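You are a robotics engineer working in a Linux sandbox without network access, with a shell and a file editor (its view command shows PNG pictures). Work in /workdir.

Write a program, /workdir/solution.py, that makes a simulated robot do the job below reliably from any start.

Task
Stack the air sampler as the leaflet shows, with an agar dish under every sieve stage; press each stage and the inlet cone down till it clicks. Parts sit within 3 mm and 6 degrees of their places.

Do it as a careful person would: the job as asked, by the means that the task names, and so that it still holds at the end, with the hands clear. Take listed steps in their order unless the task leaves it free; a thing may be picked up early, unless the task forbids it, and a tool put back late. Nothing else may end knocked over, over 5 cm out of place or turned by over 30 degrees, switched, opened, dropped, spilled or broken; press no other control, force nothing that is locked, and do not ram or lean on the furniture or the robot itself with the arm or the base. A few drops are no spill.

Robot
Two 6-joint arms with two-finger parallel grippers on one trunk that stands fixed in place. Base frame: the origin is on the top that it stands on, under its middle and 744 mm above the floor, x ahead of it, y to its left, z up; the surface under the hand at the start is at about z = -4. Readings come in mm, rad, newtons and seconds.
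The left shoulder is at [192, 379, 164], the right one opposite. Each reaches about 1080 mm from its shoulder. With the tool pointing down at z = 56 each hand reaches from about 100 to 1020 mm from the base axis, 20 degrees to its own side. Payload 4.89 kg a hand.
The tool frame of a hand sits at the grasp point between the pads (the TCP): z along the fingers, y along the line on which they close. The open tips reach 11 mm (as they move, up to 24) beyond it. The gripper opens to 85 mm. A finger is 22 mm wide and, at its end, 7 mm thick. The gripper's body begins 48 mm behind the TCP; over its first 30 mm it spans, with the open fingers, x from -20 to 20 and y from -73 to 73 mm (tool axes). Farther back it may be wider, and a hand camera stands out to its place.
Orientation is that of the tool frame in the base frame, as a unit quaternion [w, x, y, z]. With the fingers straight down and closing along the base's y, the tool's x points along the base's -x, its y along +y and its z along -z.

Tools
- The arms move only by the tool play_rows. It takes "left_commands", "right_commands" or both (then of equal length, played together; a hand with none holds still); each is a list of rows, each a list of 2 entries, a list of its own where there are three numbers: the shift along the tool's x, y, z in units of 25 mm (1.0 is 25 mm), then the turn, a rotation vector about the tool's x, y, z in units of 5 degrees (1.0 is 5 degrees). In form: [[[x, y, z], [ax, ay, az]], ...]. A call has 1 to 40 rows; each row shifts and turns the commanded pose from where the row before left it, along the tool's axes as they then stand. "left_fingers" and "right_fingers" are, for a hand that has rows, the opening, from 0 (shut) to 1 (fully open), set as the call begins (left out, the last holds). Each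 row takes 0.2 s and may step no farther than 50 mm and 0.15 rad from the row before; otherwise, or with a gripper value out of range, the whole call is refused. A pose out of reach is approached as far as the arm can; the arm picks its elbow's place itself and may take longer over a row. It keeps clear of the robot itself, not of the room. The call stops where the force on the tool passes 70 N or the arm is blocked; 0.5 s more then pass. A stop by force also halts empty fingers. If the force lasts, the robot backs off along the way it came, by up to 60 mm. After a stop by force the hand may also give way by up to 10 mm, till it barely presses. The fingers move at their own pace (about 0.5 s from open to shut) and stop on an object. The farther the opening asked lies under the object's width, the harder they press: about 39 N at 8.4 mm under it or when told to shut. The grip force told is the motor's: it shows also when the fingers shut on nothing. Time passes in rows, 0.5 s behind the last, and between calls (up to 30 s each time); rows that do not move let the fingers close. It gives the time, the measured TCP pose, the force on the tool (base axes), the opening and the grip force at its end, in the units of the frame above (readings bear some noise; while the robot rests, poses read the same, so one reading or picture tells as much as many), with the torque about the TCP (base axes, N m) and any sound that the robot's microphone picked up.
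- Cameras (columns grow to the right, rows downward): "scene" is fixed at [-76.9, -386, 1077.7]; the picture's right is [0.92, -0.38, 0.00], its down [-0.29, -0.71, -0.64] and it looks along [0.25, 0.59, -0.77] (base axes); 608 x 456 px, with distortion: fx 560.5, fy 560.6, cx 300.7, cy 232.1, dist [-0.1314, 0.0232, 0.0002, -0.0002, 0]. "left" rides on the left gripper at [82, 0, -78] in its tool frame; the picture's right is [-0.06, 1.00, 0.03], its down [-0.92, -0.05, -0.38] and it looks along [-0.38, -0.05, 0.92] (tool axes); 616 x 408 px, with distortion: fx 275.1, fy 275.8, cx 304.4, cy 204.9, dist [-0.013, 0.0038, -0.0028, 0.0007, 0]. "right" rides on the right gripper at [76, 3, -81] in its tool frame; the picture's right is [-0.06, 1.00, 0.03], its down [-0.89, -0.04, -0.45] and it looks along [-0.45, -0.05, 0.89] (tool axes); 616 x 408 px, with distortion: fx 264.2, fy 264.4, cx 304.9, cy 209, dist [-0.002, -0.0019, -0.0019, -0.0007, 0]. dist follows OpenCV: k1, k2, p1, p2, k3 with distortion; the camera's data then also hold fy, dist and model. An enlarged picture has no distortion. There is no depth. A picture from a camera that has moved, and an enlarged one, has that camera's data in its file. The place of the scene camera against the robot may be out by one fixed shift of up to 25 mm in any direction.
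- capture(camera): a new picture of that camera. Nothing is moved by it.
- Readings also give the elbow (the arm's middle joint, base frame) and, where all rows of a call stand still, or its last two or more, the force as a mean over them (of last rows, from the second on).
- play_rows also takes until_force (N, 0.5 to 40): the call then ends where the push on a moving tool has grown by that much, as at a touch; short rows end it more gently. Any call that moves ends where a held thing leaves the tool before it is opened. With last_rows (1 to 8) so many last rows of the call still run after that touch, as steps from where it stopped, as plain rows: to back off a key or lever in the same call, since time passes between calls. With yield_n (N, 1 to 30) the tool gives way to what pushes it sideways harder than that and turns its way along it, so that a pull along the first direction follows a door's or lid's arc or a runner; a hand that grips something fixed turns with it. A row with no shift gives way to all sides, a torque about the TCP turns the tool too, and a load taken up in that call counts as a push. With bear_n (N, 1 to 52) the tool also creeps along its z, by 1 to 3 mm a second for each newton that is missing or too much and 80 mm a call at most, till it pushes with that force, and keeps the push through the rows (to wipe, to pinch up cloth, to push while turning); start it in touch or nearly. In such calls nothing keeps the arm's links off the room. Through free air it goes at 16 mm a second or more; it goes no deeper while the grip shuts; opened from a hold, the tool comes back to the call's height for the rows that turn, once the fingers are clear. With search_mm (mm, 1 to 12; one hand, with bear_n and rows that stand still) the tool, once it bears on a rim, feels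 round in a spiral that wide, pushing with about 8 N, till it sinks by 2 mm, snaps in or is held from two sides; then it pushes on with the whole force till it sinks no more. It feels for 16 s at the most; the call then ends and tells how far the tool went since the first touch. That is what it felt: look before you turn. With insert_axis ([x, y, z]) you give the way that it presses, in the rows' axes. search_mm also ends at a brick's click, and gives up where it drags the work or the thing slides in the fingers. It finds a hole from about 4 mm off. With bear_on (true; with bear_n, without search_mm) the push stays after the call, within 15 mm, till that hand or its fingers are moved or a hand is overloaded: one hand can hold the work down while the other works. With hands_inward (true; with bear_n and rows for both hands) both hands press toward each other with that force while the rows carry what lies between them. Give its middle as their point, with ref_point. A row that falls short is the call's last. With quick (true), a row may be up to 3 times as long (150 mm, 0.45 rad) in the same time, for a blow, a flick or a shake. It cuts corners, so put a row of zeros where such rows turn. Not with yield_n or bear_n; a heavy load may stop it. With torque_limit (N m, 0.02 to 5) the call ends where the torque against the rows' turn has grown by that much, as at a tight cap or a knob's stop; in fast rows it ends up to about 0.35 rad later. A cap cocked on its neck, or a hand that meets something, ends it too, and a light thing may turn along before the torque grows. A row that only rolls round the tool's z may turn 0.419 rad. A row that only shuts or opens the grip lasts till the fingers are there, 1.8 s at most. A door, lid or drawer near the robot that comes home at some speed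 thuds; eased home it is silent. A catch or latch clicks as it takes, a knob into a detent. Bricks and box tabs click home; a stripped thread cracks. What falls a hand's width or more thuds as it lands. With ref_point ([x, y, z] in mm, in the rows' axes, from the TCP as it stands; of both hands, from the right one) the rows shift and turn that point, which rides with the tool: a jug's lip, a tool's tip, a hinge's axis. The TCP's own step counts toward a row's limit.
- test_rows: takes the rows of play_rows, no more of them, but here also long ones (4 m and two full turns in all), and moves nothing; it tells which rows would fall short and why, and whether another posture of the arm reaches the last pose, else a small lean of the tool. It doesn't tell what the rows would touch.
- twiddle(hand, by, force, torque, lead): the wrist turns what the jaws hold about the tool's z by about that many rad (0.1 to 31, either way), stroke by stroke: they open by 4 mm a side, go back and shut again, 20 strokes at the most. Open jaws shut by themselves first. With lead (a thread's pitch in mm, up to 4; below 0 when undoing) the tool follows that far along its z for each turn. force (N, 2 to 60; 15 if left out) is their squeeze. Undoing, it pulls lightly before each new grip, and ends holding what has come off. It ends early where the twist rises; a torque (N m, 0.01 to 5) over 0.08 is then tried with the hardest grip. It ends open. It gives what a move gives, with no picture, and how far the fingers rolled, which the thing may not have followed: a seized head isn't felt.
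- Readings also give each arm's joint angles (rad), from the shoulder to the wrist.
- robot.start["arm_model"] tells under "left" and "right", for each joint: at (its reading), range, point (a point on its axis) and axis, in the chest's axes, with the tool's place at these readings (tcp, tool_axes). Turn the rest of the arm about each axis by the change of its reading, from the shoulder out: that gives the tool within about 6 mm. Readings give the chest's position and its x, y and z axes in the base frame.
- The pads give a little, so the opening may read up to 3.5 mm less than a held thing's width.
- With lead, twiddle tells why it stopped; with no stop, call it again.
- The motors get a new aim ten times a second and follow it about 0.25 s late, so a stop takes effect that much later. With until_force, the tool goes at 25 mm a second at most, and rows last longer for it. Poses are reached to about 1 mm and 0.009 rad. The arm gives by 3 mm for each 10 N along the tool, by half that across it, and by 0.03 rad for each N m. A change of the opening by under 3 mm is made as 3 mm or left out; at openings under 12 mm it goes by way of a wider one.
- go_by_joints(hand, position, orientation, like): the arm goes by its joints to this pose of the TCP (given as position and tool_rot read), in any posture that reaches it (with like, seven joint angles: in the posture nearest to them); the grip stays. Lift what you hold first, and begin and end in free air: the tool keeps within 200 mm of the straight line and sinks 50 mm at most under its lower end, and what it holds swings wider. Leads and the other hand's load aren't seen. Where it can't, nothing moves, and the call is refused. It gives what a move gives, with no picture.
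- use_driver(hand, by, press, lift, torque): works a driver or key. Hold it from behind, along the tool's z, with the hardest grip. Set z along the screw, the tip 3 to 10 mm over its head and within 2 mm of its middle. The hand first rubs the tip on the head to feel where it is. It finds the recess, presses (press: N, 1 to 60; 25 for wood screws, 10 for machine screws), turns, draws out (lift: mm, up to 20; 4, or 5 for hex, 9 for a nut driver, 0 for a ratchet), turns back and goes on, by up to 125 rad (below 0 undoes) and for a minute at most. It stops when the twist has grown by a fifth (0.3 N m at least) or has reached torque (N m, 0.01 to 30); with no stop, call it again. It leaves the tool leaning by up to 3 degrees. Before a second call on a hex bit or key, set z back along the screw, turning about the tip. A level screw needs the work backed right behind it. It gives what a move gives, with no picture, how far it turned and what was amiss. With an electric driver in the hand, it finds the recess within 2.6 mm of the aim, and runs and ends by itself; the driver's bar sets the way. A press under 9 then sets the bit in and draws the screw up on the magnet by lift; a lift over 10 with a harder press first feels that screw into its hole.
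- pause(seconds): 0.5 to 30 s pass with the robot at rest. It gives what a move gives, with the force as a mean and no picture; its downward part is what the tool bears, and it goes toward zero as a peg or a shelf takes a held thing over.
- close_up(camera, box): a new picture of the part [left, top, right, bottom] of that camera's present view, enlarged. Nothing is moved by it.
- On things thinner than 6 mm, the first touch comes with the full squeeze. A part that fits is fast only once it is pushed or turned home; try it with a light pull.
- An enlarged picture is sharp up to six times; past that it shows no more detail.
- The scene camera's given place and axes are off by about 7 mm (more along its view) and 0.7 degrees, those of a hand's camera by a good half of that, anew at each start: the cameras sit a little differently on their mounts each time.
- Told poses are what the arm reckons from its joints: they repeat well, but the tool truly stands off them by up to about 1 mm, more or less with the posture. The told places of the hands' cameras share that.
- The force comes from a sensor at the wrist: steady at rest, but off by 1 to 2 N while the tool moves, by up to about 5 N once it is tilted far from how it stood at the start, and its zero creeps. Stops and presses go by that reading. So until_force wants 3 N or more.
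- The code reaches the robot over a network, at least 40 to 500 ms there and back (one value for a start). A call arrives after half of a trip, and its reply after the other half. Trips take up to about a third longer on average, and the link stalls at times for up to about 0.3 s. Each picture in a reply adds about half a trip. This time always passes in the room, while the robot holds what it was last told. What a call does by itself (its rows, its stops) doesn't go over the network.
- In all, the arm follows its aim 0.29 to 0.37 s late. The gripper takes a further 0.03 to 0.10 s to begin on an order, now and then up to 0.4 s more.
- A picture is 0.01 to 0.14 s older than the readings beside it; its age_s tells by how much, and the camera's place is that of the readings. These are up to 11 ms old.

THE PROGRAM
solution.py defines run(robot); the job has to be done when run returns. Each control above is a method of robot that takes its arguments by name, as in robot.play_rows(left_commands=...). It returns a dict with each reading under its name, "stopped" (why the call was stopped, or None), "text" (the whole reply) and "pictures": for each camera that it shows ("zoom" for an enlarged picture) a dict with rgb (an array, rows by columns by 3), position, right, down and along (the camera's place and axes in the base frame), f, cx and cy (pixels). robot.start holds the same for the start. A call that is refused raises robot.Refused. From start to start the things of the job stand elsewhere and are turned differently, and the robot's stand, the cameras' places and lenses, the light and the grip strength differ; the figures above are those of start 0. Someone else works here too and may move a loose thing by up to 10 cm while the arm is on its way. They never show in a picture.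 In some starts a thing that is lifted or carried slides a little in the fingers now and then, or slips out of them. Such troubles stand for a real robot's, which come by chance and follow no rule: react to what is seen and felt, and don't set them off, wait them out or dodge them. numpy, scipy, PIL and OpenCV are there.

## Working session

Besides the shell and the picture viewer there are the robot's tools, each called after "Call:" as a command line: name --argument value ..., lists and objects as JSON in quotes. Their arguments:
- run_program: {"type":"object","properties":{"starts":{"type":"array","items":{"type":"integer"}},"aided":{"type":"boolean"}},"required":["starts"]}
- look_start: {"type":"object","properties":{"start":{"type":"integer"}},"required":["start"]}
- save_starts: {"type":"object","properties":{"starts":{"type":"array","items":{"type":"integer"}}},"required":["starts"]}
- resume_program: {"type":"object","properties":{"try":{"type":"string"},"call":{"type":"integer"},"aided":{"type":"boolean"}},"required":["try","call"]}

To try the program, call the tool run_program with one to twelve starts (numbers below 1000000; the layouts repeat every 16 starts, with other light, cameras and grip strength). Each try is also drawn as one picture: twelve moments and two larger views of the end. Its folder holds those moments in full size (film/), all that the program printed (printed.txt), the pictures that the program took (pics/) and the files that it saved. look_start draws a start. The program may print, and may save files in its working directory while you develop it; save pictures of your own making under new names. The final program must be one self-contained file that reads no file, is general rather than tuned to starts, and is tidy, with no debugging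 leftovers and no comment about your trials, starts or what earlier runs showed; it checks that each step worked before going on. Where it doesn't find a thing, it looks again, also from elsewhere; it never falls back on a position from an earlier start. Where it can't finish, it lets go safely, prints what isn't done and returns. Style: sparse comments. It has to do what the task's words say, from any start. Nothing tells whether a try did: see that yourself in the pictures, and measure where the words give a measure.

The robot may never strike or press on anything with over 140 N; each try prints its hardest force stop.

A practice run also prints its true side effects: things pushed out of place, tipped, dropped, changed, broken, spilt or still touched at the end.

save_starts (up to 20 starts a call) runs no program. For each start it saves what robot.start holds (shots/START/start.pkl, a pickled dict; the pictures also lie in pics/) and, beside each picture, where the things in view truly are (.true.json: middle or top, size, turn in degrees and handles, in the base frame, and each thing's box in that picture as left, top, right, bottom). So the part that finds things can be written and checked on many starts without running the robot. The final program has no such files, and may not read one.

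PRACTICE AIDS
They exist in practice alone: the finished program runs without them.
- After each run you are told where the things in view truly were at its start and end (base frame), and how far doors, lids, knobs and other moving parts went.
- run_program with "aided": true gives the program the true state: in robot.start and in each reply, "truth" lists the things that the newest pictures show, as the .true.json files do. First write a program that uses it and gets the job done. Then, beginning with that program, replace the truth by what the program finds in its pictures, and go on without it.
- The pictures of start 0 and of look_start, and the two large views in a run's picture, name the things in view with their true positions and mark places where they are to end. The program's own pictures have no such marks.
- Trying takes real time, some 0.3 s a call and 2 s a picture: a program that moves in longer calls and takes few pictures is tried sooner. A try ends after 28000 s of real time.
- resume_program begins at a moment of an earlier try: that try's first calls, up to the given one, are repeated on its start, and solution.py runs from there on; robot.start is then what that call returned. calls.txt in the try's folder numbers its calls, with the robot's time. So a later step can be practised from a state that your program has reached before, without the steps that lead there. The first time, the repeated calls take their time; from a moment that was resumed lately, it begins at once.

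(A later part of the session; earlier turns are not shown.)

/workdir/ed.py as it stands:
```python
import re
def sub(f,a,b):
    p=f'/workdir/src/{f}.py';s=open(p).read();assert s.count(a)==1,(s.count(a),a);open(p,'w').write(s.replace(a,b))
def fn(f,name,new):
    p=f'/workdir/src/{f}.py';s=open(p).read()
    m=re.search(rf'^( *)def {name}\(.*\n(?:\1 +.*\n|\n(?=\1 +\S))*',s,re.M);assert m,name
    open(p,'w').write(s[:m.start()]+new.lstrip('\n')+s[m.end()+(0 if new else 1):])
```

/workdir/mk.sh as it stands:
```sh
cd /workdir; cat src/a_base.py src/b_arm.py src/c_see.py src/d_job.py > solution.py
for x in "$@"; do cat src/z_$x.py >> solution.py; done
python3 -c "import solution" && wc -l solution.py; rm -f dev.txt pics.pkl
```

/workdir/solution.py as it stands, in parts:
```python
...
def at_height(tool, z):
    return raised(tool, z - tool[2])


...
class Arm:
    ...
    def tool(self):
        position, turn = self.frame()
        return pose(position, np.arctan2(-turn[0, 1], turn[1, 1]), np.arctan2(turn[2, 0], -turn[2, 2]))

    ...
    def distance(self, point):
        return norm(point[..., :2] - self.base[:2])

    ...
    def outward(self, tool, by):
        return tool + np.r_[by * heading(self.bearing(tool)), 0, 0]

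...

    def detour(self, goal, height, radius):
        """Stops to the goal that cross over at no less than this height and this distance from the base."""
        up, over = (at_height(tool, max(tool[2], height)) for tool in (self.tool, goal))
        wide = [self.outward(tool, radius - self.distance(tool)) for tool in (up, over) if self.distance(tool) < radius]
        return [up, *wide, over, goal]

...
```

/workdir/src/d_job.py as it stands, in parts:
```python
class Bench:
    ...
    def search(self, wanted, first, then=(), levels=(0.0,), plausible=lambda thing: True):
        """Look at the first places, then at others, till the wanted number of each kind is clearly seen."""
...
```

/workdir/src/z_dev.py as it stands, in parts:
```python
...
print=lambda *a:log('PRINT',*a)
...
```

Call:
run_program --starts '[409,441,457,473,412,415,431,406,414,446]'

```text
start 409: the program ran to its end; ended at 1296 s after 1357 calls; force stops 0; side effects: none; picture: runs/037_start409/film.png
truly, at the start (base frame, mm): small agar dish middle [201.0, -307.0, 1.0], turned -26.0 degrees; small agar dish middle [178.0, -426.0, 1.0], turned -32.0 degrees; small agar dish middle [258.0, -291.0, 1.0], turned -80.0 degrees; small agar dish middle [279.0, -427.0, 1.0], turned 138.0 degrees; small agar dish middle [357.0, -292.0, 1.0], turned 65.0 degrees; small agar dish middle [359.0, -414.0, 1.0], turned -176.0 degrees; purple sieve stage middle [331.0, 297.0, 7.0], turned -112.0 degrees; blue sieve stage middle [315.0, 200.0, 7.0], turned 44.0 degrees; green sieve stage middle [397.0, 199.0, 7.0], turned 85.0 degrees; yellow sieve stage middle [203.0, 196.0, 7.0], turned -151.0 degrees; orange sieve stage middle [215.0, 326.0, 7.0], turned 53.0 degrees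; red sieve stage middle [438.0, 280.0, 7.0], turned 126.0 degrees; inlet cone middle [420.0, -365.0, 22.0], turned 113.0 degrees; sampler leaflet middle [611.0, -17.0, 122.0], turned -91.0 degrees; air sampler pump middle [354.0, -19.0, 22.0], turned -91.0 degrees; blue plug middle [550.0, -515.0, -2.0], turned -177.0 degrees
truly, at the end (base frame, mm): small agar dish middle [354.0, -18.0, 134.0], turned -26.0 degrees; small agar dish middle [354.0, -18.0, 154.0], turned -90.0 degrees; purple sieve stage middle [354.0, -19.0, 61.0], turned -108.0 degrees; blue sieve stage middle [354.0, -19.0, 80.0], turned 44.0 degrees; green sieve stage middle [354.0, -19.0, 100.0], turned 85.0 degrees; yellow sieve stage middle [354.0, -19.0, 120.0], turned -119.0 degrees; orange sieve stage middle [354.0, -19.0, 140.0], turned -161.0 degrees; red sieve stage middle [354.0, -19.0, 160.0], turned 171.0 degrees; inlet cone middle [354.0, -19.0, 195.0], turned -143.0 degrees; air sampler pump middle [354.0, -19.0, 22.0], turned -91.0 degrees; sampler leaflet middle [611.0, -17.0, 122.0], turned -91.0 degrees; teal t-shirt middle [493.0, 608.0, 41.0], its own corners (two of the hem, then the upper outer ends) [[338.0, 555.0, 38.0], [333.0, 647.0, 40.0], [433.0, 705.0, 40.0], [443.0, 505.0, 40.0]], the middle of its top edge [309.0, 599.0, 32.0], 28% lying open; folded teal t-shirt middle [479.0, 603.0, 20.0], turned 94.0 degrees

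start 441: the program ran to its end; ended at 1414 s after 1145 calls; force stops 0; side effects: none; picture: runs/037_start441/film.png
truly, at the start (base frame, mm): small agar dish middle [258.0, -291.0, 1.0], turned -80.0 degrees; small agar dish middle [279.0, -427.0, 1.0], turned 138.0 degrees; small agar dish middle [357.0, -292.0, 1.0], turned 65.0 degrees; small agar dish middle [359.0, -414.0, 1.0], turned -176.0 degrees; purple sieve stage middle [331.0, 297.0, 7.0], turned -112.0 degrees; blue sieve stage middle [315.0, 200.0, 7.0], turned 44.0 degrees; green sieve stage middle [397.0, 199.0, 7.0], turned 85.0 degrees; yellow sieve stage middle [203.0, 196.0, 7.0], turned -151.0 degrees; orange sieve stage middle [215.0, 326.0, 7.0], turned 53.0 degrees; red sieve stage middle [438.0, 280.0, 7.0], turned 126.0 degrees; inlet cone middle [420.0, -365.0, 22.0], turned 113.0 degrees; bench fermenter middle [511.0, -660.0, 72.0], turned 83.0 degrees; blue plug middle [550.0, -515.0, -2.0], turned -177.0 degrees; yellow plug middle [581.0, -514.0, -2.0], turned -177.0 degrees; sampler leaflet middle [611.0, -17.0, 122.0], turned -91.0 degrees; red plug middle [616.0, -512.0, -2.0], turned -177.0 degrees
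truly, at the end (base frame, mm): small agar dish middle [354.0, -18.0, 134.0], turned -31.0 degrees; small agar dish middle [354.0, -18.0, 154.0], turned -81.0 degrees; purple sieve stage middle [354.0, -18.0, 61.0], turned -125.0 degrees; blue sieve stage middle [354.0, -18.0, 80.0], turned 44.0 degrees; green sieve stage middle [354.0, -18.0, 100.0], turned 85.0 degrees; yellow sieve stage middle [354.0, -18.0, 120.0], turned -106.0 degrees; orange sieve stage middle [354.0, -18.0, 140.0], turned -161.0 degrees; red sieve stage middle [354.0, -18.0, 160.0], turned 171.0 degrees; inlet cone middle [354.0, -18.0, 195.0], turned 151.0 degrees; air sampler pump middle [354.0, -18.0, 22.0], turned -91.0 degrees; sampler leaflet middle [611.0, -17.0, 122.0], turned -91.0 degrees; teal t-shirt middle [493.0, 608.0, 41.0], its own corners (two of the hem, then the upper outer ends) [[338.0, 555.0, 38.0], [333.0, 647.0, 40.0], [433.0, 705.0, 40.0], [443.0, 505.0, 40.0]], the middle of its top edge [309.0, 599.0, 32.0], 28% lying open; folded teal t-shirt middle [479.0, 603.0, 20.0], turned 94.0 degrees

start 457: the program ran to its end; ended at 1107 s after 1114 calls; force stops 0; side effects: none; picture: runs/037_start457/film.png
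truly, at the start (base frame, mm): small agar dish middle [178.0, -426.0, 1.0], turned -32.0 degrees; small agar dish middle [258.0, -291.0, 1.0], turned -80.0 degrees; small agar dish middle [279.0, -427.0, 1.0], turned 138.0 degrees; small agar dish middle [357.0, -292.0, 1.0], turned 65.0 degrees; small agar dish middle [359.0, -414.0, 1.0], turned -176.0 degrees; purple sieve stage middle [331.0, 297.0, 7.0], turned -112.0 degrees; blue sieve stage middle [315.0, 200.0, 7.0], turned 44.0 degrees; green sieve stage middle [397.0, 199.0, 7.0], turned 85.0 degrees; yellow sieve stage middle [203.0, 196.0, 7.0], turned -151.0 degrees; orange sieve stage middle [215.0, 326.0, 7.0], turned 53.0 degrees; red sieve stage middle [438.0, 280.0, 7.0], turned 126.0 degrees; inlet cone middle [420.0, -365.0, 22.0], turned 113.0 degrees; sampler leaflet middle [611.0, -17.0, 122.0], turned -91.0 degrees; blue plug middle [550.0, -515.0, -2.0], turned -177.0 degrees; bench fermenter middle [511.0, -660.0, 72.0], turned 83.0 degrees; yellow plug middle [581.0, -514.0, -2.0], turned -177.0 degrees
truly, at the end (base frame, mm): small agar dish middle [354.0, -18.0, 134.0], turned -11.0 degrees; small agar dish middle [354.0, -18.0, 154.0], turned 88.0 degrees; purple sieve stage middle [353.0, -18.0, 61.0], turned -127.0 degrees; blue sieve stage middle [353.0, -18.0, 81.0], turned 59.0 degrees; green sieve stage middle [353.0, -18.0, 100.0], turned 70.0 degrees; yellow sieve stage middle [353.0, -18.0, 120.0], turned -106.0 degrees; orange sieve stage middle [353.0, -18.0, 140.0], turned -142.0 degrees; red sieve stage middle [353.0, -18.0, 160.0], turned 171.0 degrees; inlet cone middle [353.0, -18.0, 195.0], turned 172.0 degrees; air sampler pump middle [353.0, -18.0, 22.0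], turned -91.0 degrees; sampler leaflet middle [611.0, -17.0, 122.0], turned -91.0 degrees; teal t-shirt middle [493.0, 608.0, 41.0], its own corners (two of the hem, then the upper outer ends) [[338.0, 555.0, 38.0], [333.0, 647.0, 40.0], [433.0, 705.0, 40.0], [443.0, 505.0, 40.0]], the middle of its top edge [309.0, 599.0, 32.0], 28% lying open; folded teal t-shirt middle [479.0, 603.0, 20.0], turned 94.0 degrees

start 473: the program ran to its end; ended at 1045 s after 1107 calls; force stops 0; side effects: none; picture: runs/037_start473/film.png
truly, at the start (base frame, mm): small agar dish middle [201.0, -307.0, 1.0], turned -26.0 degrees; small agar dish middle [258.0, -291.0, 1.0], turned -80.0 degrees; small agar dish middle [279.0, -427.0, 1.0], turned 138.0 degrees; small agar dish middle [357.0, -292.0, 1.0], turned 65.0 degrees; small agar dish middle [359.0, -414.0, 1.0], turned -176.0 degrees; purple sieve stage middle [331.0, 297.0, 7.0], turned -112.0 degrees; blue sieve stage middle [315.0, 200.0, 7.0], turned 44.0 degrees; green sieve stage middle [397.0, 199.0, 7.0], turned 85.0 degrees; yellow sieve stage middle [203.0, 196.0, 7.0], turned -151.0 degrees; red sieve stage middle [438.0, 280.0, 7.0], turned 126.0 degrees; inlet cone middle [420.0, -365.0, 22.0], turned 113.0 degrees; sampler leaflet middle [611.0, -17.0, 122.0], turned -91.0 degrees; bench fermenter middle [511.0, -660.0, 72.0], turned 83.0 degrees; air sampler pump middle [354.0, -19.0, 22.0], turned -91.0 degrees; blue plug middle [550.0, -515.0, -2.0], turned -177.0 degrees; yellow plug middle [581.0, -514.0, -2.0], turned -177.0 degrees
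truly, at the end (base frame, mm): small agar dish middle [354.0, -19.0, 134.0], turned -12.0 degrees; small agar dish middle [355.0, -18.0, 154.0], turned -32.0 degrees; purple sieve stage middle [354.0, -19.0, 61.0], turned -98.0 degrees; blue sieve stage middle [354.0, -19.0, 80.0], turned 44.0 degrees; green sieve stage middle [354.0, -19.0, 100.0], turned 70.0 degrees; yellow sieve stage middle [354.0, -19.0, 120.0], turned -105.0 degrees; orange sieve stage middle [354.0, -19.0, 140.0], turned -142.0 degrees; red sieve stage middle [354.0, -19.0, 160.0], turned 171.0 degrees; inlet cone middle [354.0, -19.0, 195.0], turned 157.0 degrees; air sampler pump middle [354.0, -19.0, 22.0], turned -91.0 degrees; sampler leaflet middle [611.0, -17.0, 122.0], turned -91.0 degrees; teal t-shirt middle [493.0, 608.0, 41.0], its own corners (two of the hem, then the upper outer ends) [[338.0, 555.0, 38.0], [333.0, 647.0, 40.0], [433.0, 705.0, 40.0], [443.0, 505.0, 40.0]], the middle of its top edge [309.0, 599.0, 32.0], 28% lying open; folded teal t-shirt middle [479.0, 603.0, 20.0], turned 94.0 degrees

start 412: the program ran to its end; ended at 888 s after 808 calls; force stops 0; side effects: none; picture: runs/037_start412/film.png
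truly, at the start (base frame, mm): small agar dish middle [427.0, -216.0, 2.0], turned 118.0 degrees; small agar dish middle [346.0, -157.0, 2.0], turned -105.0 degrees; small agar dish middle [361.0, -252.0, 2.0], turned -170.0 degrees; small agar dish middle [292.0, -212.0, 2.0], turned -131.0 degrees; small agar dish middle [298.0, -328.0, 2.0], turned -101.0 degrees; small agar dish middle [245.0, -272.0, 2.0], turned 17.0 degrees; purple sieve stage middle [857.0, -624.0, 8.0], turned 130.0 degrees; blue sieve stage middle [695.0, -651.0, 8.0], turned -133.0 degrees; green sieve stage middle [787.0, -713.0, 8.0], turned 95.0 degrees; yellow sieve stage middle [651.0, -731.0, 8.0], turned 43.0 degrees; orange sieve stage middle [727.0, -799.0, 8.0], turned 73.0 degrees; red sieve stage middle [778.0, -566.0, 8.0], turned -149.0 degrees; inlet cone middle [245.0, -348.0, 22.0], turned 113.0 degrees; sampler leaflet middle [286.0, -630.0, 115.0], turned 132.0 degrees; air sampler pump middle [511.0, -497.0, 22.0], turned 128.0 degrees; agar tray middle [312.0, -256.0, 0.0], turned 139.0 degrees
truly, at the end (base frame, mm): small agar dish middle [511.0, -497.0, 52.0], turned -150.0 degrees; purple sieve stage middle [511.0, -497.0, 58.0], turned 55.0 degrees; blue sieve stage middle [511.0, -497.0, 76.0], turned -132.0 degrees; green sieve stage middle [511.0, -497.0, 95.0], turned 95.0 degrees; yellow sieve stage middle [511.0, -497.0, 113.0], turned 58.0 degrees; orange sieve stage middle [511.0, -497.0, 132.0], turned 89.0 degrees; red sieve stage middle [511.0, -497.0, 150.0], turned 137.0 degrees; inlet cone middle [511.0, -497.0, 183.0], turned -171.0 degrees; air sampler pump middle [511.0, -497.0, 22.0], turned 128.0 degrees; sampler leaflet middle [286.0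, -630.0, 115.0], turned 132.0 degrees

start 415: the program ran to its end; ended at 1278 s after 1146 calls; force stops 0; side effects: none; picture: runs/037_start415/film.png
truly, at the start (base frame, mm): small agar dish middle [204.0, -421.0, 8.0], turned 171.0 degrees; small agar dish middle [199.0, -517.0, 8.0], turned 37.0 degrees; small agar dish middle [269.0, -403.0, 8.0], turned 81.0 degrees; small agar dish middle [320.0, -508.0, 8.0], turned -27.0 degrees; small agar dish middle [380.0, -392.0, 8.0], turned -5.0 degrees; small agar dish middle [404.0, -495.0, 8.0], turned 14.0 degrees; purple sieve stage middle [219.0, 271.0, 14.0], turned 84.0 degrees; blue sieve stage middle [193.0, 178.0, 14.0], turned -48.0 degrees; green sieve stage middle [321.0, 217.0, 14.0], turned -166.0 degrees; yellow sieve stage middle [420.0, 175.0, 14.0], turned -110.0 degrees; orange sieve stage middle [315.0, 134.0, 14.0], turned -157.0 degrees; red sieve stage middle [439.0, 109.0, 14.0], turned 58.0 degrees; inlet cone middle [442.0, -437.0, 29.0], turned 8.0 degrees; air sampler pump middle [352.0, -129.0, 29.0], turned -92.0 degrees; sampler leaflet middle [625.0, -87.0, 129.0], turned -83.0 degrees; sieve tray middle [320.0, 193.0, 4.0], turned -104.0 degrees
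truly, at the end (base frame, mm): small agar dish middle [352.0, -128.0, 160.0], turned -173.0 degrees; purple sieve stage middle [352.0, -129.0, 67.0], turned 98.0 degrees; blue sieve stage middle [352.0, -129.0, 87.0], turned -18.0 degrees; green sieve stage middle [352.0, -129.0, 106.0], turned 164.0 degrees; yellow sieve stage middle [352.0, -129.0, 126.0], turned -155.0 degrees; orange sieve stage middle [352.0, -129.0, 146.0], turned -172.0 degrees; red sieve stage middle [352.0, -129.0, 166.0], turned -75.0 degrees; inlet cone middle [352.0, -129.0, 201.0], turned 52.0 degrees; air sampler pump middle [352.0, -128.0, 29.0], turned -92.0 degrees; sampler leaflet middle [625.0, -87.0, 129.0], turned -83.0 degrees

start 431: the program ran to its end; ended at 1375 s after 1138 calls; force stops 0; side effects: none; picture: runs/037_start431/film.png
truly, at the start (base frame, mm): small agar dish middle [204.0, -421.0, 8.0], turned 171.0 degrees; small agar dish middle [199.0, -518.0, 8.0], turned 37.0 degrees; small agar dish middle [268.0, -403.0, 8.0], turned 81.0 degrees; small agar dish middle [320.0, -508.0, 8.0], turned -27.0 degrees; small agar dish middle [379.0, -392.0, 8.0], turned -5.0 degrees; small agar dish middle [404.0, -495.0, 8.0], turned 14.0 degrees; purple sieve stage middle [219.0, 271.0, 14.0], turned 84.0 degrees; blue sieve stage middle [193.0, 178.0, 14.0], turned -48.0 degrees; green sieve stage middle [321.0, 217.0, 14.0], turned -166.0 degrees; yellow sieve stage middle [420.0, 175.0, 14.0], turned -110.0 degrees; orange sieve stage middle [315.0, 134.0, 14.0], turned -157.0 degrees; red sieve stage middle [439.0, 108.0, 14.0], turned 58.0 degrees; inlet cone middle [442.0, -437.0, 29.0], turned 8.0 degrees; sampler leaflet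 middle [625.0, -87.0, 129.0], turned -83.0 degrees; air sampler pump middle [352.0, -129.0, 29.0], turned -92.0 degrees
truly, at the end (base frame, mm): small agar dish middle [352.0, -128.0, 160.0], turned -114.0 degrees; purple sieve stage middle [352.0, -128.0, 67.0], turned 19.0 degrees; blue sieve stage middle [352.0, -128.0, 87.0], turned -18.0 degrees; green sieve stage middle [352.0, -128.0, 107.0], turned 159.0 degrees; yellow sieve stage middle [352.0, -128.0, 126.0], turned -155.0 degrees; orange sieve stage middle [352.0, -128.0, 146.0], turned 174.0 degrees; red sieve stage middle [352.0, -128.0, 166.0], turned 41.0 degrees; inlet cone middle [352.0, -128.0, 201.0], turned 53.0 degrees; air sampler pump middle [352.0, -128.0, 29.0], turned -92.0 degrees; sampler leaflet middle [625.0, -87.0, 129.0], turned -83.0 degrees

start 406: the program ran to its end; ended at 736 s after 729 calls; force stops 0; side effects: none; picture: runs/037_start406/film.png
truly, at the start (base frame, mm): small agar dish middle [131.0, 187.0, 8.0], turned -28.0 degrees; small agar dish middle [129.0, 73.0, 8.0], turned -119.0 degrees; small agar dish middle [213.0, 188.0, 8.0], turned -167.0 degrees; small agar dish middle [235.0, 54.0, 8.0], turned -85.0 degrees; small agar dish middle [309.0, 186.0, 8.0], turned -104.0 degrees; small agar dish middle [299.0, 86.0, 8.0], turned -9.0 degrees; purple sieve stage middle [243.0, 770.0, 13.0], turned -40.0 degrees; blue sieve stage middle [321.0, 746.0, 13.0], turned 150.0 degrees; green sieve stage middle [253.0, 650.0, 13.0], turned -75.0 degrees; yellow sieve stage middle [364.0, 683.0, 13.0], turned -124.0 degrees; orange sieve stage middle [152.0, 747.0, 13.0], turned -37.0 degrees; red sieve stage middle [149.0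, 623.0, 13.0], turned -13.0 degrees; inlet cone middle [352.0, 114.0, 27.0], turned 28.0 degrees; blue plug middle [496.0, -84.0, 5.0], turned -177.0 degrees; yellow plug middle [529.0, -82.0, 5.0], turned -177.0 degrees; sampler leaflet middle [572.0, 340.0, 120.0], turned -90.0 degrees
truly, at the end (base frame, mm): small agar dish middle [307.0, 407.0, 150.0], turned 2.0 degrees; purple sieve stage middle [307.0, 408.0, 62.0], turned -130.0 degrees; blue sieve stage middle [307.0, 408.0, 81.0], turned 89.0 degrees; green sieve stage middle [307.0, 408.0, 100.0], turned -120.0 degrees; yellow sieve stage middle [307.0, 408.0, 118.0], turned 176.0 degrees; orange sieve stage middle [307.0, 408.0, 137.0], turned -113.0 degrees; red sieve stage middle [307.0, 408.0, 155.0], turned -117.0 degrees; inlet cone middle [307.0, 408.0, 188.0], turned 88.0 degrees; air sampler pump middle [307.0, 408.0, 26.0], turned -67.0 degrees; sampler leaflet middle [572.0, 340.0, 120.0], turned -90.0 degrees

start 414: the program ran to its end; ended at 902 s after 991 calls; force stops 0; side effects: none; picture: runs/037_start414/film.png
truly, at the start (base frame, mm): small agar dish middle [203.0, -190.0, 6.0], turned -135.0 degrees; small agar dish middle [196.0, -285.0, 6.0], turned -26.0 degrees; small agar dish middle [268.0, -183.0, 6.0], turned -25.0 degrees; small agar dish middle [294.0, -274.0, 6.0], turned -48.0 degrees; small agar dish middle [383.0, -192.0, 6.0], turned -88.0 degrees; small agar dish middle [383.0, -307.0, 6.0], turned -51.0 degrees; purple sieve stage middle [240.0, 317.0, 11.0], turned 128.0 degrees; blue sieve stage middle [392.0, 321.0, 11.0], turned 137.0 degrees; green sieve stage middle [297.0, 410.0, 11.0], turned 146.0 degrees;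 yellow sieve stage middle [220.0, 384.0, 11.0], turned -141.0 degrees; orange sieve stage middle [313.0, 344.0, 11.0], turned -97.0 degrees; red sieve stage middle [407.0, 410.0, 11.0], turned 14.0 degrees; inlet cone middle [428.0, -240.0, 25.0], turned -157.0 degrees; red plug middle [641.0, -408.0, 3.0], turned -176.0 degrees; yellow plug middle [608.0, -410.0, 3.0], turned -176.0 degrees; white plug middle [676.0, -405.0, 3.0], turned -176.0 degrees
truly, at the end (base frame, mm): small agar dish middle [377.0, 87.0, 150.0], turned 19.0 degrees; small agar dish middle [377.0, 87.0, 112.0], turned -34.0 degrees; small agar dish middle [377.0, 87.0, 131.0], turned -19.0 degrees; purple sieve stage middle [377.0, 88.0, 62.0], turned -142.0 degrees; blue sieve stage middle [377.0, 88.0, 80.0], turned 167.0 degrees; green sieve stage middle [377.0, 88.0, 99.0], turned -4.0 degrees; yellow sieve stage middle [377.0, 88.0, 118.0], turned -79.0 degrees; orange sieve stage middle [377.0, 88.0, 137.0], turned -142.0 degrees; red sieve stage middle [377.0, 88.0, 156.0], turned -30.0 degrees; inlet cone middle [377.0, 88.0, 189.0], turned -173.0 degrees; air sampler pump middle [377.0, 88.0, 25.0], turned -76.0 degrees; sampler leaflet middle [622.0, 137.0, 120.0], turned -89.0 degrees

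start 446: the program ran to its end; ended at 991 s after 1149 calls; force stops 0; side effects: none; picture: runs/037_start446/film.png
truly, at the start (base frame, mm): small agar dish middle [203.0, -190.0, 6.0], turned -135.0 degrees; small agar dish middle [196.0, -285.0, 6.0], turned -26.0 degrees; small agar dish middle [268.0, -183.0, 6.0], turned -25.0 degrees; small agar dish middle [294.0, -274.0, 6.0], turned -48.0 degrees; small agar dish middle [383.0, -192.0, 6.0], turned -88.0 degrees; small agar dish middle [383.0, -307.0, 6.0], turned -51.0 degrees; purple sieve stage middle [240.0, 317.0, 11.0], turned 128.0 degrees; blue sieve stage middle [392.0, 321.0, 11.0], turned 137.0 degrees; green sieve stage middle [297.0, 410.0, 11.0], turned 146.0 degrees; yellow sieve stage middle [220.0, 384.0, 11.0], turned -141.0 degrees; orange sieve stage middle [313.0, 344.0, 11.0], turned -97.0 degrees; red sieve stage middle [407.0, 410.0, 11.0], turned 14.0 degrees; inlet cone middle [428.0, -240.0, 25.0], turned -157.0 degrees; sampler leaflet middle [622.0, 137.0, 120.0], turned -89.0 degrees; agar tray middle [318.0, -239.0, 2.0], turned -83.0 degrees; blue plug middle [575.0, -412.0, 3.0], turned -176.0 degrees
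truly, at the end (base frame, mm): small agar dish middle [377.0, 87.0, 150.0], turned 4.0 degrees; small agar dish middle [377.0, 88.0, 112.0], turned -61.0 degrees; small agar dish middle [378.0, 87.0, 131.0], turned -7.0 degrees; purple sieve stage middle [377.0, 87.0, 62.0], turned -142.0 degrees; blue sieve stage middle [377.0, 87.0, 81.0], turned 167.0 degrees; green sieve stage middle [377.0, 87.0, 99.0], turned 131.0 degrees; yellow sieve stage middle [377.0, 87.0, 118.0], turned -91.0 degrees; orange sieve stage middle [377.0, 87.0, 137.0], turned -143.0 degrees; red sieve stage middle [377.0, 87.0, 156.0], turned -30.0 degrees; inlet cone middle [377.0, 87.0, 189.0], turned -156.0 degrees; air sampler pump middle [377.0, 87.0, 25.0], turned -76.0 degrees; sampler leaflet middle [622.0, 137.0, 120.0], turned -89.0 degrees
```

```bash
cd /workdir; for s in 409 441 457 473 412 415 431 406 414 446; do echo == $s; f=runs/037_start$s/dev.txt; grep -E "^(PRINT|NOROUTE|TIGHTWAY)" $f | cut -c1-150 | uniq -c | head -12; grep "fingers<grip" $f | python3 -c "
import sys,re
print('  leaning picks:',[(m[1],*[float(x) for x in m[2].split()][:2],*[float(x) for x in m[2].split()][3:]) for l in sys.stdin if (m:=re.search(r'\d+ ([lr]) .*?\[(.*?)\]',l)) and abs(float(m[2].split()[4]))>.1])"; done
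```

```text
== 409
      1 PRINT Trouble: stopped in row 3 (right hand): the held thing left the tool; the commanded pose is now the measured one.
      1 PRINT Trouble: stopped in row 7 (left hand): the held thing left the tool; the commanded pose is now the measured one.
      1 PRINT Trouble: stopped in row 3 (left hand): the held thing left the tool; the commanded pose is now the measured one.
      1 PRINT Trouble: stopped in row 6 (right hand): the held thing left the tool; the commanded pose is now the measured one.
      1 TIGHTWAY go<take_aim 7.1 7.1 [ 480.9  -323.    379.7     0.15    0.15] [ 547.71 -226.35  101.83    0.      0.13]
      1 PRINT Trouble: the cone is not where it was.
      1 PRINT The sampler is stacked.
  leaning picks: [('r', 261.0, -291.0, 0.0, 0.3), ('r', 281.9, -430.1, -0.78, 0.3), ('r', 202.8, -303.1, 1.05, 0.3), ('l', 217.4, 323.4, -0.78, 0.29), ('l', 239.1, 280.5, -0.01, 0.3), ('l', 239.7, 282.3, -0.78, 0.3), ('r', 188.5, -426.4, 0.0, 0.8)]
== 441
      1 PRINT Trouble: stopped in row 1 (right hand): the held thing left the tool; the commanded pose is now the measured one.
      1 NOROUTE try_go<make_room<overlook<search [333.1  291.4  106.5    1.04  -0.  ] [ 260.11 -731.34  380.     -1.      0.  ]
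      1 TIGHTWAY go<take_aim 7.1 84.2 [ 387.  -596.6  381.4   -0.5   -0. ] [361.43 349.82  71.37   1.05   0.09]
      1 PRINT Trouble: stopped in row 4 (right hand): the held thing left the tool; the commanded pose is now the measured one.
      1 PRINT Trouble: stopped in row 3 (right hand): the held thing left the tool; the commanded pose is now the measured one.
      1 PRINT The sampler is stacked.
  leaning picks: [('r', 261.1, -290.5, -0.0, 0.3), ('r', 282.2, -428.7, -0.78, 0.3), ('r', 202.1, -303.3, 1.04, 0.3), ('l', 217.5, 323.6, -0.79, 0.3), ('r', 187.9, -425.5, -0.0, 0.81)]
== 457
      1 PRINT Trouble: the stage is not where it was.
      1 PRINT The sampler is stacked.
  leaning picks: [('r', 262.8, -290.7, -0.0, 0.3), ('r', 283.0, -429.0, -0.52, 0.3), ('r', 204.7, -303.8, 0.78, 0.29), ('l', 216.8, 323.4, -0.79, 0.3), ('r', 186.3, -423.7, 0.26, 0.54)]
== 473
      1 PRINT Trouble: the stage is not where it was.
      1 PRINT The sampler is stacked.
  leaning picks: [('r', 262.5, -290.7, -0.0, 0.3), ('r', 282.6, -429.9, -0.79, 0.3), ('r', 204.2, -304.0, 0.79, 0.3), ('l', 220.2, 321.6, -0.79, 0.56), ('r', 188.2, -423.1, 0.26, 0.8)]
== 412
      1 PRINT Trouble: the dish is not where it was.
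      1 PRINT The sampler is stacked.
  leaning picks: [('r', 301.5, -327.1, 0.25, 0.29), ('r', 248.0, -346.8, 0.26, 0.3)]
== 415
      1 PRINT Trouble: the dish is not where it was.
      1 PRINT Trouble: the stage is not gripped squarely.
      1 PRINT The sampler is stacked.
  leaning picks: [('l', 221.9, 271.6, 0.0, 0.29), ('r', 273.1, -404.4, -0.27, 0.3), ('r', 292.9, -518.3, -1.04, 0.29), ('r', 211.1, -417.4, 0.52, 0.55)]
== 431
      1 PRINT Trouble: stopped in row 3 (right hand): the held thing left the tool; the commanded pose is now the measured one.
      1 PRINT Trouble: the stage is not where it was.
      1 PRINT The sampler is stacked.
  leaning picks: [('l', 221.7, 270.2, 0.01, 0.3), ('r', 272.3, -403.6, -0.26, 0.3), ('r', 206.7, -515.8, 0.26, 0.55), ('r', 210.3, -417.3, 0.52, 0.55), ('r', 218.8, -426.3, -0.78, 0.8)]
== 406
      1 PRINT The sampler is stacked.
  leaning picks: [('l', 134.2, 187.3, -0.01, 0.3), ('l', 149.0, 625.8, 1.83, 0.3)]
== 414
      1 PRINT The sampler is stacked.
  leaning picks: [('l', 241.2, 315.1, -0.52, 0.3), ('l', 298.2, 413.6, 1.31, 0.3), ('l', 225.5, 385.2, 0.26, 0.55), ('r', 198.8, -283.0, 0.52, 0.29)]
== 446
      1 PRINT Trouble: stopped in row 3 (left hand): the held thing left the tool; the commanded pose is now the measured one.
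      1 NOROUTE go<take_aim [260.8 731.  383.8   1.   -0. ] [ 395.07 -378.38   66.41    4.97    0.12]
      1 PRINT Trouble: there is no clear way.
      1 PRINT The sampler is stacked.
  leaning picks: [('l', 242.3, 314.5, -0.52, 0.31), ('l', 298.6, 412.6, 1.31, 0.3), ('l', 226.3, 384.7, 0.26, 0.55), ('r', 200.3, -282.5, 0.52, 0.3)]
```

```bash
cd /workdir && cat > p39.py <<'E'
from ed import *
sub('b_arm','''    def detour(self, goal''','''    def within_reach(self, tool):
        """The pose, drawn in toward the base if it lies beyond the stretched arm."""
        wrist = self.wrist(tool)[0]
        reach = self.WRIST + np.sqrt((self.UPPER + self.FORE - 15) ** 2 - (wrist[2] - self.base[2]) ** 2)
        return self.outward(tool, min(0, reach - self.distance(wrist)))

    def detour(self, goal''')
sub('b_arm','up, over = (at_height(tool, max(tool[2], height)) for','up, over = (self.within_reach(at_height(tool, max(tool[2], height))) for')
E
python3 p39.py; sh mk.sh; awk 'length>120' solution.py; cat src/z_flip.py; sh mk.sh dev edge flip; ls -d runs/028*
```

```text
1314 solution.py

def flip(r,j):
    a=j.builder
    for name in('dish','purple'):
        p=min((p for p in j.loose if p.name==name),key=lambda p:abs(a.distance(p.foot)-400))
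        try: j.make_room(a);j.turn_over(p);log('FLIPPED',name)
        except Retry as e: log('FLIPFAIL',e)
        j.unsure=True
        for arm in j.arms:j.let_go(arm)
hook(Job,'prepare',flip)
1405 solution.py
runs/028_start0
runs/028_start12
runs/028_start8
```

Call:
run_program --starts '[0,8,12,5]' --aided true

```text
start 0: the program ran to its end; ended at 2054 s after 1810 calls; force stops 0; side effects: none; picture: runs/038_start0/film.png
truly, at the start (base frame, mm): small agar dish middle [231.0, 171.0, 6.0], turned -31.0 degrees; small agar dish middle [234.0, 66.0, 6.0], turned -69.0 degrees; small agar dish middle [305.0, 161.0, 6.0], turned 96.0 degrees; small agar dish middle [285.0, 86.0, 6.0], turned -93.0 degrees; small agar dish middle [361.0, 152.0, 6.0], turned -155.0 degrees; small agar dish middle [352.0, 82.0, 6.0], turned -168.0 degrees; purple sieve stage middle [189.0, 688.0, 12.0], turned 115.0 degrees; blue sieve stage middle [391.0, 681.0, 12.0], turned -75.0 degrees; green sieve stage middle [294.0, 787.0, 12.0], turned 34.0 degrees; yellow sieve stage middle [299.0, 654.0, 12.0], turned 142.0 degrees; orange sieve stage middle [502.0, 780.0, 7.0], turned -148.0 degrees; red sieve stage middle [195.0, 756.0, 12.0], turned -115.0 degrees; inlet cone middle [439.0, 110.0, 26.0], turned -164.0 degrees; teal t-shirt middle [475.0, 1067.0, 45.0], its own corners (two of the hem, then the upper outer ends) [[320.0, 1013.0, 43.0], [315.0, 1105.0, 44.0], [414.0, 1164.0, 45.0], [425.0, 963.0, 44.0]], the middle of its top edge [291.0, 1057.0, 37.0], 28% lying open; folded teal t-shirt middle [461.0, 1062.0, 25.0], turned 94.0 degrees; sieve tray middle [287.0, 731.0, 3.0], turned -85.0 degrees
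truly, at the end (base frame, mm): purple sieve stage middle [325.0, 450.0, 63.0], turned -94.0 degrees; blue sieve stage middle [325.0, 450.0, 82.0], turned -91.0 degrees; green sieve stage middle [325.0, 450.0, 101.0], turned -11.0 degrees; yellow sieve stage middle [325.0, 450.0, 121.0], turned 82.0 degrees; orange sieve stage middle [325.0, 450.0, 140.0], turned 179.0 degrees; red sieve stage middle [325.0, 450.0, 159.0], turned 155.0 degrees; inlet cone middle [325.0, 450.0, 193.0], turned -116.0 degrees; air sampler pump middle [325.0, 450.0, 26.0], turned -112.0 degrees; sampler leaflet middle [588.0, 483.0, 123.0], turned -86.0 degrees

start 8: the program ran to its end; ended at 1891 s after 1602 calls; force stops 0; side effects: none; picture: runs/038_start8/film.png
truly, at the start (base frame, mm): small agar dish middle [191.0, 181.0, 6.0], turned 44.0 degrees; small agar dish middle [175.0, 67.0, 6.0], turned -155.0 degrees; small agar dish middle [259.0, 128.0, 6.0], turned 175.0 degrees; small agar dish middle [241.0, 37.0, 6.0], turned 31.0 degrees; small agar dish middle [339.0, 121.0, 6.0], turned -59.0 degrees; small agar dish middle [321.0, 22.0, 6.0], turned -112.0 degrees; purple sieve stage middle [253.0, 782.0, 12.0], turned 83.0 degrees; blue sieve stage middle [204.0, 693.0, 12.0], turned 120.0 degrees; green sieve stage middle [293.0, 671.0, 12.0], turned 180.0 degrees; yellow sieve stage middle [397.0, 629.0, 12.0], turned -59.0 degrees; orange sieve stage middle [546.0, 733.0, 8.0], turned 156.0 degrees; red sieve stage middle [333.0, 744.0, 12.0], turned 118.0 degrees; inlet cone middle [397.0, 77.0, 27.0], turned 82.0 degrees; teal t-shirt middle [568.0, 990.0, 46.0], its own corners (two of the hem, then the upper outer ends) [[407.0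, 959.0, 44.0], [415.0, 1051.0, 45.0], [522.0, 1095.0, 45.0], [504.0, 895.0, 45.0]], the middle of its top edge [386.0, 1006.0, 37.0], 28% lying open; folded teal t-shirt middle [554.0, 988.0, 26.0], turned 86.0 degrees; sieve tray middle [328.0, 705.0, 4.0], turned -102.0 degrees
truly, at the end (base frame, mm): purple sieve stage middle [330.0, 387.0, 64.0], turned 113.0 degrees; blue sieve stage middle [330.0, 387.0, 83.0], turned 1.0 degrees; green sieve stage middle [330.0, 387.0, 102.0], turned 134.0 degrees; yellow sieve stage middle [330.0, 387.0, 121.0], turned -73.0 degrees; orange sieve stage middle [330.0, 387.0, 140.0], turned 171.0 degrees; red sieve stage middle [330.0, 387.0, 159.0], turned 73.0 degrees; inlet cone middle [330.0, 387.0, 193.0], turned -23.0 degrees; air sampler pump middle [330.0, 387.0, 26.0], turned -120.0 degrees; fermenter controller middle [336.0, -511.0, 63.0], turned 86.0 degrees; sampler leaflet middle [603.0, 397.0, 123.0], turned -90.0 degrees; blue plug middle [416.0, -728.0, 4.0], turned 175.0 degrees; yellow plug middle [449.0, -731.0, 4.0], turned 175.0 degrees; red plug middle [479.0, -734.0, 4.0], turned 175.0 degrees

start 12: the program ran to its end; ended at 1601 s after 1462 calls; force stops 0; side effects: none; picture: runs/038_start12/film.png
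truly, at the start (base frame, mm): small agar dish middle [427.0, -216.0, 2.0], turned 118.0 degrees; small agar dish middle [346.0, -157.0, 2.0], turned -105.0 degrees; small agar dish middle [361.0, -252.0, 2.0], turned -170.0 degrees; small agar dish middle [292.0, -212.0, 2.0], turned -131.0 degrees; small agar dish middle [298.0, -328.0, 2.0], turned -101.0 degrees; small agar dish middle [245.0, -272.0, 2.0], turned 17.0 degrees; purple sieve stage middle [857.0, -624.0, 8.0], turned 130.0 degrees; blue sieve stage middle [695.0, -651.0, 8.0], turned -133.0 degrees; green sieve stage middle [787.0, -713.0, 8.0], turned 95.0 degrees; yellow sieve stage middle [651.0, -731.0, 8.0], turned 43.0 degrees; orange sieve stage middle [727.0, -799.0, 8.0], turned 73.0 degrees; red sieve stage middle [778.0, -566.0, 8.0], turned -149.0 degrees; inlet cone middle [245.0, -348.0, 22.0], turned 113.0 degrees; sampler leaflet middle [286.0, -630.0, 115.0], turned 132.0 degrees; agar tray middle [312.0, -256.0, 0.0], turned 139.0 degrees
truly, at the end (base frame, mm): small agar dish middle [511.0, -497.0, 108.0], turned -132.0 degrees; purple sieve stage middle [511.0, -497.0, 58.0], turned 116.0 degrees; blue sieve stage middle [511.0, -497.0, 76.0], turned -132.0 degrees; green sieve stage middle [511.0, -497.0, 95.0], turned 95.0 degrees; yellow sieve stage middle [511.0, -497.0, 113.0], turned 58.0 degrees; orange sieve stage middle [511.0, -497.0, 132.0], turned 89.0 degrees; red sieve stage middle [511.0, -497.0, 150.0], turned 137.0 degrees; inlet cone middle [511.0, -497.0, 183.0], turned 28.0 degrees; air sampler pump middle [511.0, -497.0, 22.0], turned 128.0 degrees; sampler leaflet middle [286.0, -630.0, 115.0], turned 132.0 degrees

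start 5: the program ran to its end; ended at 2279 s after 1949 calls; force stops 0; side effects: none; picture: runs/038_start5/film.png
truly, at the start (base frame, mm): small agar dish middle [211.0, 143.0, 8.0], turned 161.0 degrees; small agar dish middle [249.0, 40.0, 8.0], turned -53.0 degrees; small agar dish middle [331.0, 147.0, 8.0], turned 98.0 degrees; small agar dish middle [332.0, 55.0, 8.0], turned -102.0 degrees; small agar dish middle [393.0, 140.0, 8.0], turned 23.0 degrees; small agar dish middle [414.0, 67.0, 8.0], turned -56.0 degrees; purple sieve stage middle [198.0, 775.0, 14.0], turned -123.0 degrees; blue sieve stage middle [289.0, 677.0, 14.0], turned 128.0 degrees; green sieve stage middle [219.0, 700.0, 14.0], turned 174.0 degrees; yellow sieve stage middle [281.0, 790.0, 14.0], turned 139.0 degrees; orange sieve stage middle [545.0, 717.0, 10.0], turned 131.0 degrees; red sieve stage middle [422.0, 702.0, 14.0], turned -50.0 degrees; inlet cone middle [472.0, 98.0, 30.0], turned 67.0 degrees; agar tray middle [348.0, 102.0, 5.0], turned -85.0 degrees; air sampler pump middle [355.0, 443.0, 29.0], turned -98.0 degrees; sampler leaflet middle [616.0, 434.0, 132.0], turned -88.0 degrees
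truly, at the end (base frame, mm): small agar dish middle [133.0, 113.0, 18.0], turned 75.0 degrees; purple sieve stage middle [355.0, 443.0, 69.0], turned 117.0 degrees; blue sieve stage middle [355.0, 443.0, 89.0], turned 23.0 degrees; green sieve stage middle [355.0, 443.0, 110.0], turned 114.0 degrees; yellow sieve stage middle [355.0, 443.0, 130.0], turned 94.0 degrees; orange sieve stage middle [355.0, 443.0, 151.0], turned 86.0 degrees; red sieve stage middle [422.0, 702.0, 14.0], turned -50.0 degrees; inlet cone middle [472.0, 92.0, 30.0], turned 66.0 degrees; sieve tray middle [304.0, 744.0, 5.0], turned -94.0 degrees; agar tray middle [347.0, 96.0, 5.0], turned -85.0 degrees; air sampler pump middle [355.0, 443.0, 29.0], turned -98.0 degrees; sampler leaflet middle [616.0, 434.0, 132.0], turned -88.0 degrees
```

```bash
cd /workdir; for s in 0 8 12 5; do echo == $s; f=runs/038_start$s/dev.txt; grep -E "^(PRINT|NOROUTE|TIGHTWAY|FLIP|STOOD|STANDF)" $f | cut -c1-90 | uniq -c | head -24; done; grep -E "^(TRUE small|CHANGED|SIDE)" runs/038_start5/dev.txt | cut -c1-150 | tail -24
```

```text
== 0
      1 FLIPPED dish
      1 FLIPPED purple
      1 STANDFAIL a pose is out of reach
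      1 NOROUTE try_go<<genexpr><seek_on_side [ 95.   891.9  381.8    1.5    0.12] [874.6  625.23 
      1 NOROUTE try_go<<genexpr><seek_on_side [790.1  676.9  376.8    1.74   0.1 ] [908.48 493.6  
      1 NOROUTE try_go<<genexpr><seek_on_side [790.1  676.9  376.8    1.74   0.1 ] [834.45 561.24 
      1 PRINT Trouble: a pose is out of reach.
      1 NOROUTE try_go<<genexpr><seek_on_side [137.8  492.6  379.9    0.76   0.12] [-35.73 383.91 
      1 NOROUTE try_go<<genexpr><seek_on_side [137.8  492.6  379.9    0.76   0.12] [ 54.   339.14 
      1 NOROUTE try_go<<genexpr><seek_on_side [137.8  492.6  379.9    0.76   0.12] [  2.58 476.58 
      1 NOROUTE try_go<<genexpr><seek_on_side [ 259.9  -729.8   379.9    -1.01   -0.  ] [404.49 34
      1 NOROUTE try_go<<genexpr><seek_on_side [ 259.9  -729.8   379.9    -1.01   -0.  ] [317.82 31
      1 PRINT Trouble: a stage lay on its side.
      3 PRINT Trouble: stopped in row 3 (left hand): the held thing left the tool; the commanded p
      2 PRINT Trouble: this stage is not the purple one.
      1 PRINT Trouble: the stage is not gripped squarely.
      1 PRINT Trouble: a stage lay upside down.
      1 PRINT Trouble: stopped in row 3 (left hand): the held thing left the tool; the commanded p
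      1 TIGHTWAY go<take_aim 11.8 11.8 [436.9  560.5   70.3    1.31  -0.  ] [456.65 631.57  70.85 
      1 TIGHTWAY go<take_aim 13.4 11.1 [457.3  631.8   70.5    1.31   0.12] [436.99 560.81  70.5  
      1 PRINT Trouble: stopped in row 3 (left hand): the held thing left the tool; the commanded p
      1 PRINT Trouble: a dish lay upside down.
      1 STOOD dish
      1 NOROUTE try_go<<genexpr><seek_on_side [380.3  591.9  379.7    0.49   0.11] [ 77.4  504.41 
== 8
      1 FLIPPED dish
      1 FLIPPED purple
      1 STOOD purple
      1 NOROUTE try_go<<genexpr><seek_on_side [530.5   43.7  380.5   -0.67   0.07] [160.11 474.98 
      1 NOROUTE try_go<<genexpr><seek_on_side [530.5   43.7  380.5   -0.67   0.07] [ 70.85 507.95 
      1 NOROUTE try_go<<genexpr><seek_on_side [530.5   43.7  380.5   -0.67   0.07] [133.55 383.61 
      1 NOROUTE try_go<<genexpr><seek_on_side [530.5   43.7  380.5   -0.67   0.07] [  0.33 340.94 
      1 NOROUTE try_go<<genexpr><seek_on_side [530.5   43.7  380.5   -0.67   0.07] [ 95.2  348.34 
      1 NOROUTE try_go<<genexpr><seek_on_side [530.5   43.7  380.5   -0.67   0.07] [-13.77 435.04 
      1 NOROUTE try_go<<genexpr><seek_on_side [530.2  141.8  383.8    0.88   0.16] [ 95.04  99.98 
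      1 NOROUTE try_go<<genexpr><seek_on_side [530.2  141.8  383.8    0.88   0.16] [ 16.2   43.76 
      1 PRINT Trouble: no purple is to be seen.
      1 NOROUTE try_go<<genexpr><seek_on_side [ 18.4  783.7  379.9    1.7    0.06] [-36.78 386.59 
      1 NOROUTE try_go<<genexpr><seek_on_side [ 18.4  783.7  379.9    1.7    0.06] [ 46.   339.66 
      1 NOROUTE try_go<<genexpr><seek_on_side [ 18.4  783.7  379.9    1.7    0.06] [  4.16 472.48 
      1 NOROUTE try_go<<genexpr><seek_on_side [171.9  473.1  380.     0.49   0.07] [896.89 369.73 
      1 PRINT Trouble: a stage lay on its side.
      1 PRINT Trouble: a stage lay upside down.
      1 STOOD dish
      1 NOROUTE try_go<<genexpr><seek_on_side [167.6  472.   377.7    0.5    0.07] [ 32.94 310.72 
      1 NOROUTE try_go<<genexpr><seek_on_side [167.6  472.   377.7    0.5    0.07] [117.61 354.14 
      1 NOROUTE try_go<<genexpr><seek_on_side [167.6  472.   377.7    0.5    0.07] [-16.35 392.12 
      1 NOROUTE try_go<<genexpr><seek_on_side [528.4   62.9  380.6    0.81   0.15] [132.93 408.05 
      1 NOROUTE try_go<<genexpr><seek_on_side [528.4   62.9  380.6    0.81   0.15] [ 52.75 353.77 
== 12
      1 FLIPPED dish
      1 FLIPPED purple
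      1 STOOD purple
      1 NOROUTE try_go<<genexpr><seek_on_side [ 545.3  -304.4   379.5     0.23    0.18] [  39.56 -
      1 NOROUTE try_go<<genexpr><seek_on_side [ 545.3  -304.4   379.5     0.23    0.18] [  -8.39 -
      1 NOROUTE try_go<<genexpr><seek_on_side [ 545.3  -304.4   379.5     0.23    0.18] [ 119.86 -
      1 PRINT Trouble: a stage lay on its side.
      1 PRINT Trouble: a stage lay upside down.
      1 PRINT Trouble: a dish lay upside down.
      1 PRINT Trouble: stopped in row 3 (right hand): the held thing left the tool; the commanded 
      1 STOOD dish
      1 PRINT Trouble: a dish lay on its side.
      1 STOOD cone
      1 NOROUTE try_go<<genexpr><seek_on_side [ 557.8  -284.8   377.7     0.26    0.19] [  -1.17 -
      1 PRINT Trouble: a cone lay on its side.
      1 PRINT The sampler is stacked.
== 5
      1 FLIPPED dish
      1 FLIPPED purple
      1 STANDFAIL a pose is out of reach
      1 PRINT Trouble: a stage lay upside down.
      1 PRINT Trouble: the dish is not where it was.
      1 PRINT Trouble: a dish lay upside down.
      1 STOOD dish
      1 NOROUTE try_go<<genexpr><seek_on_side [471.   164.6  380.7   -0.55   0.14] [795.37 607.33 
      1 NOROUTE try_go<<genexpr><seek_on_side [782.6  484.9  378.5    0.09   0.14] [791.65 796.52 
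      1 NOROUTE try_go<<genexpr><seek_on_side [ 259.5 -730.5  379.1   -1.    -0. ] [436.97 266.03 
      1 PRINT Trouble: no dish is to be seen.
      1 NOROUTE try_go<<genexpr><seek_on_side [ 260.9  -731.6   374.4    -1.      0.01] [413.35 26
      1 NOROUTE try_go<<genexpr><seek_on_side [ 260.9  -731.6   374.4    -1.      0.01] [326.49 23
      2 PRINT Trouble: no dish is to be seen.
      1 NOROUTE try_go<<genexpr><seek_on_side [778.5  623.1  382.6    0.27   0.13] [134.71 357.4  
      1 NOROUTE try_go<<genexpr><seek_on_side [778.5  623.1  382.6    0.27   0.13] [129.61 455.49 
      1 NOROUTE try_go<<genexpr><seek_on_side [778.5  623.1  382.6    0.27   0.13] [ 37.23 345.37 
      1 NOROUTE try_go<<genexpr><seek_on_side [ 260.7  -731.3   379.8    -1.      0.01] [439.12 26
      1 PRINT Trouble: no dish is to be seen.
      1 NOROUTE try_go<<genexpr><seek_on_side [ 260.3 -730.1  383.5   -1.     0. ] [436.97 266.03 
      1 PRINT Trouble: no dish is to be seen.
      1 NOROUTE try_go<<genexpr><seek_on_side [ 260.8 -732.   379.7   -1.    -0. ] [631.28 195.5  
      1 NOROUTE try_go<<genexpr><seek_on_side [338.3  261.4  380.4    1.17   0.09] [428.36 266.29 
      1 NOROUTE try_go<<genexpr><seek_on_side [342.   235.   379.8    2.57   0.09] [252.47 254.56 
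SIDE 296 dish [241.51 189.7   20.74] (0.14338510669725965, array([207.51, 183.7 ,  20.74]), 1.4660765716752369)
SIDE 297 dish [709.51 559.7   20.74] (0.2552992552449982, array([740.51, 543.7 ,  20.74]), 3.2463124087094526)
SIDE 298 dish [719.51 233.7   20.74] (0.2886284079074227, array([698.51, 231.7 ,  20.74]), 4.71238898038469)
SIDE 299 dish [401.51 203.7   20.74] (0.2762383530814372, array([380.51, 199.7 ,  20.74]), 1.6755160819145563)
CHANGED [[412.0, 204.0], [628.0, 174.0], [712.0, 560.0], [730.0, 766.0], [720.0, 234.0]]
SIDE 312 dish [411.51 203.7   20.74] (0.17149090402011063, array([438.51, 191.7 ,  20.74]), 1.7802358370342162)
SIDE 313 dish [627.51 173.7   20.74] (0.2164803401160143, array([641.51, 195.7 ,  20.74]), 2.7227136331111543)
SIDE 314 dish [711.51 559.7   20.74] (0.3313866685994553, array([695.51, 543.7 ,  20.74]), 6.073745796940267)
SIDE 315 dish [729.51 765.7   20.74] (0.19022993785567407, array([723.51, 772.7 ,  20.74]), 3.2463124087094526)
SIDE 316 dish [719.51 233.7   20.74] (0.2920192074618951, array([699.51, 230.7 ,  20.74]), 4.71238898038469)
SIDE 317 dish [411.51 203.7   20.74] (0.25662888762308284, array([425.51, 203.7 ,  20.74]), 1.5707963267948963)
CHANGED [[410.0, 204.0], [628.0, 174.0], [714.0, 560.0], [730.0, 764.0], [720.0, 234.0]]
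SIDE 330 dish [409.51 203.7   20.74] (0.17732327917258034, array([424.51, 219.7 ,  20.74]), 2.4085543677521746)
SIDE 331 dish [627.51 173.7   20.74] (0.21051266320546588, array([642.51, 199.7 ,  20.74]), 5.654866776461628)
SIDE 332 dish [713.51 559.7   20.74] (0.2766130400186154, array([693.51, 541.7 ,  20.74]), 2.5132741228718345)
SIDE 333 dish [729.51 763.7   20.74] (0.20957153929866384, array([741.51, 732.7 ,  20.74]), 1.6755160819145563)
SIDE 334 dish [719.51 233.7   20.74] (0.3138258747457128, array([698.51, 231.7 ,  20.74]), 4.71238898038469)
SIDE 335 dish [409.51 203.7   20.74] (0.2861100853157337, array([384.51, 199.7 ,  20.74]), 1.6755160819145563)
CHANGED [[406.0, 204.0], [628.0, 174.0], [712.0, 560.0], [72.0, 412.0], [730.0, 764.0]]
SIDE 348 dish [405.51 203.7   20.74] (0.1574261075627195, array([403.51, 224.7 ,  20.74]), 2.3038346126325147)
SIDE 349 dish [627.51 173.7   20.74] (0.20483549229048117, array([606.51, 197.7 ,  20.74]), 1.3613568165555772)
SIDE 350 dish [711.51 559.7   20.74] (0.2783550902607447, array([696.51, 542.7 ,  20.74]), 5.969026041820607)
SIDE 351 dish [729.51 763.7   20.74] (0.19530908791927987, array([726.51, 741.7 ,  20.74]), 3.2463124087094526)
SIDE 352 dish [405.51 203.7   20.74] (0.2731551147026066, array([372.51, 199.7 ,  20.74]), 1.6755160819145563)
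```

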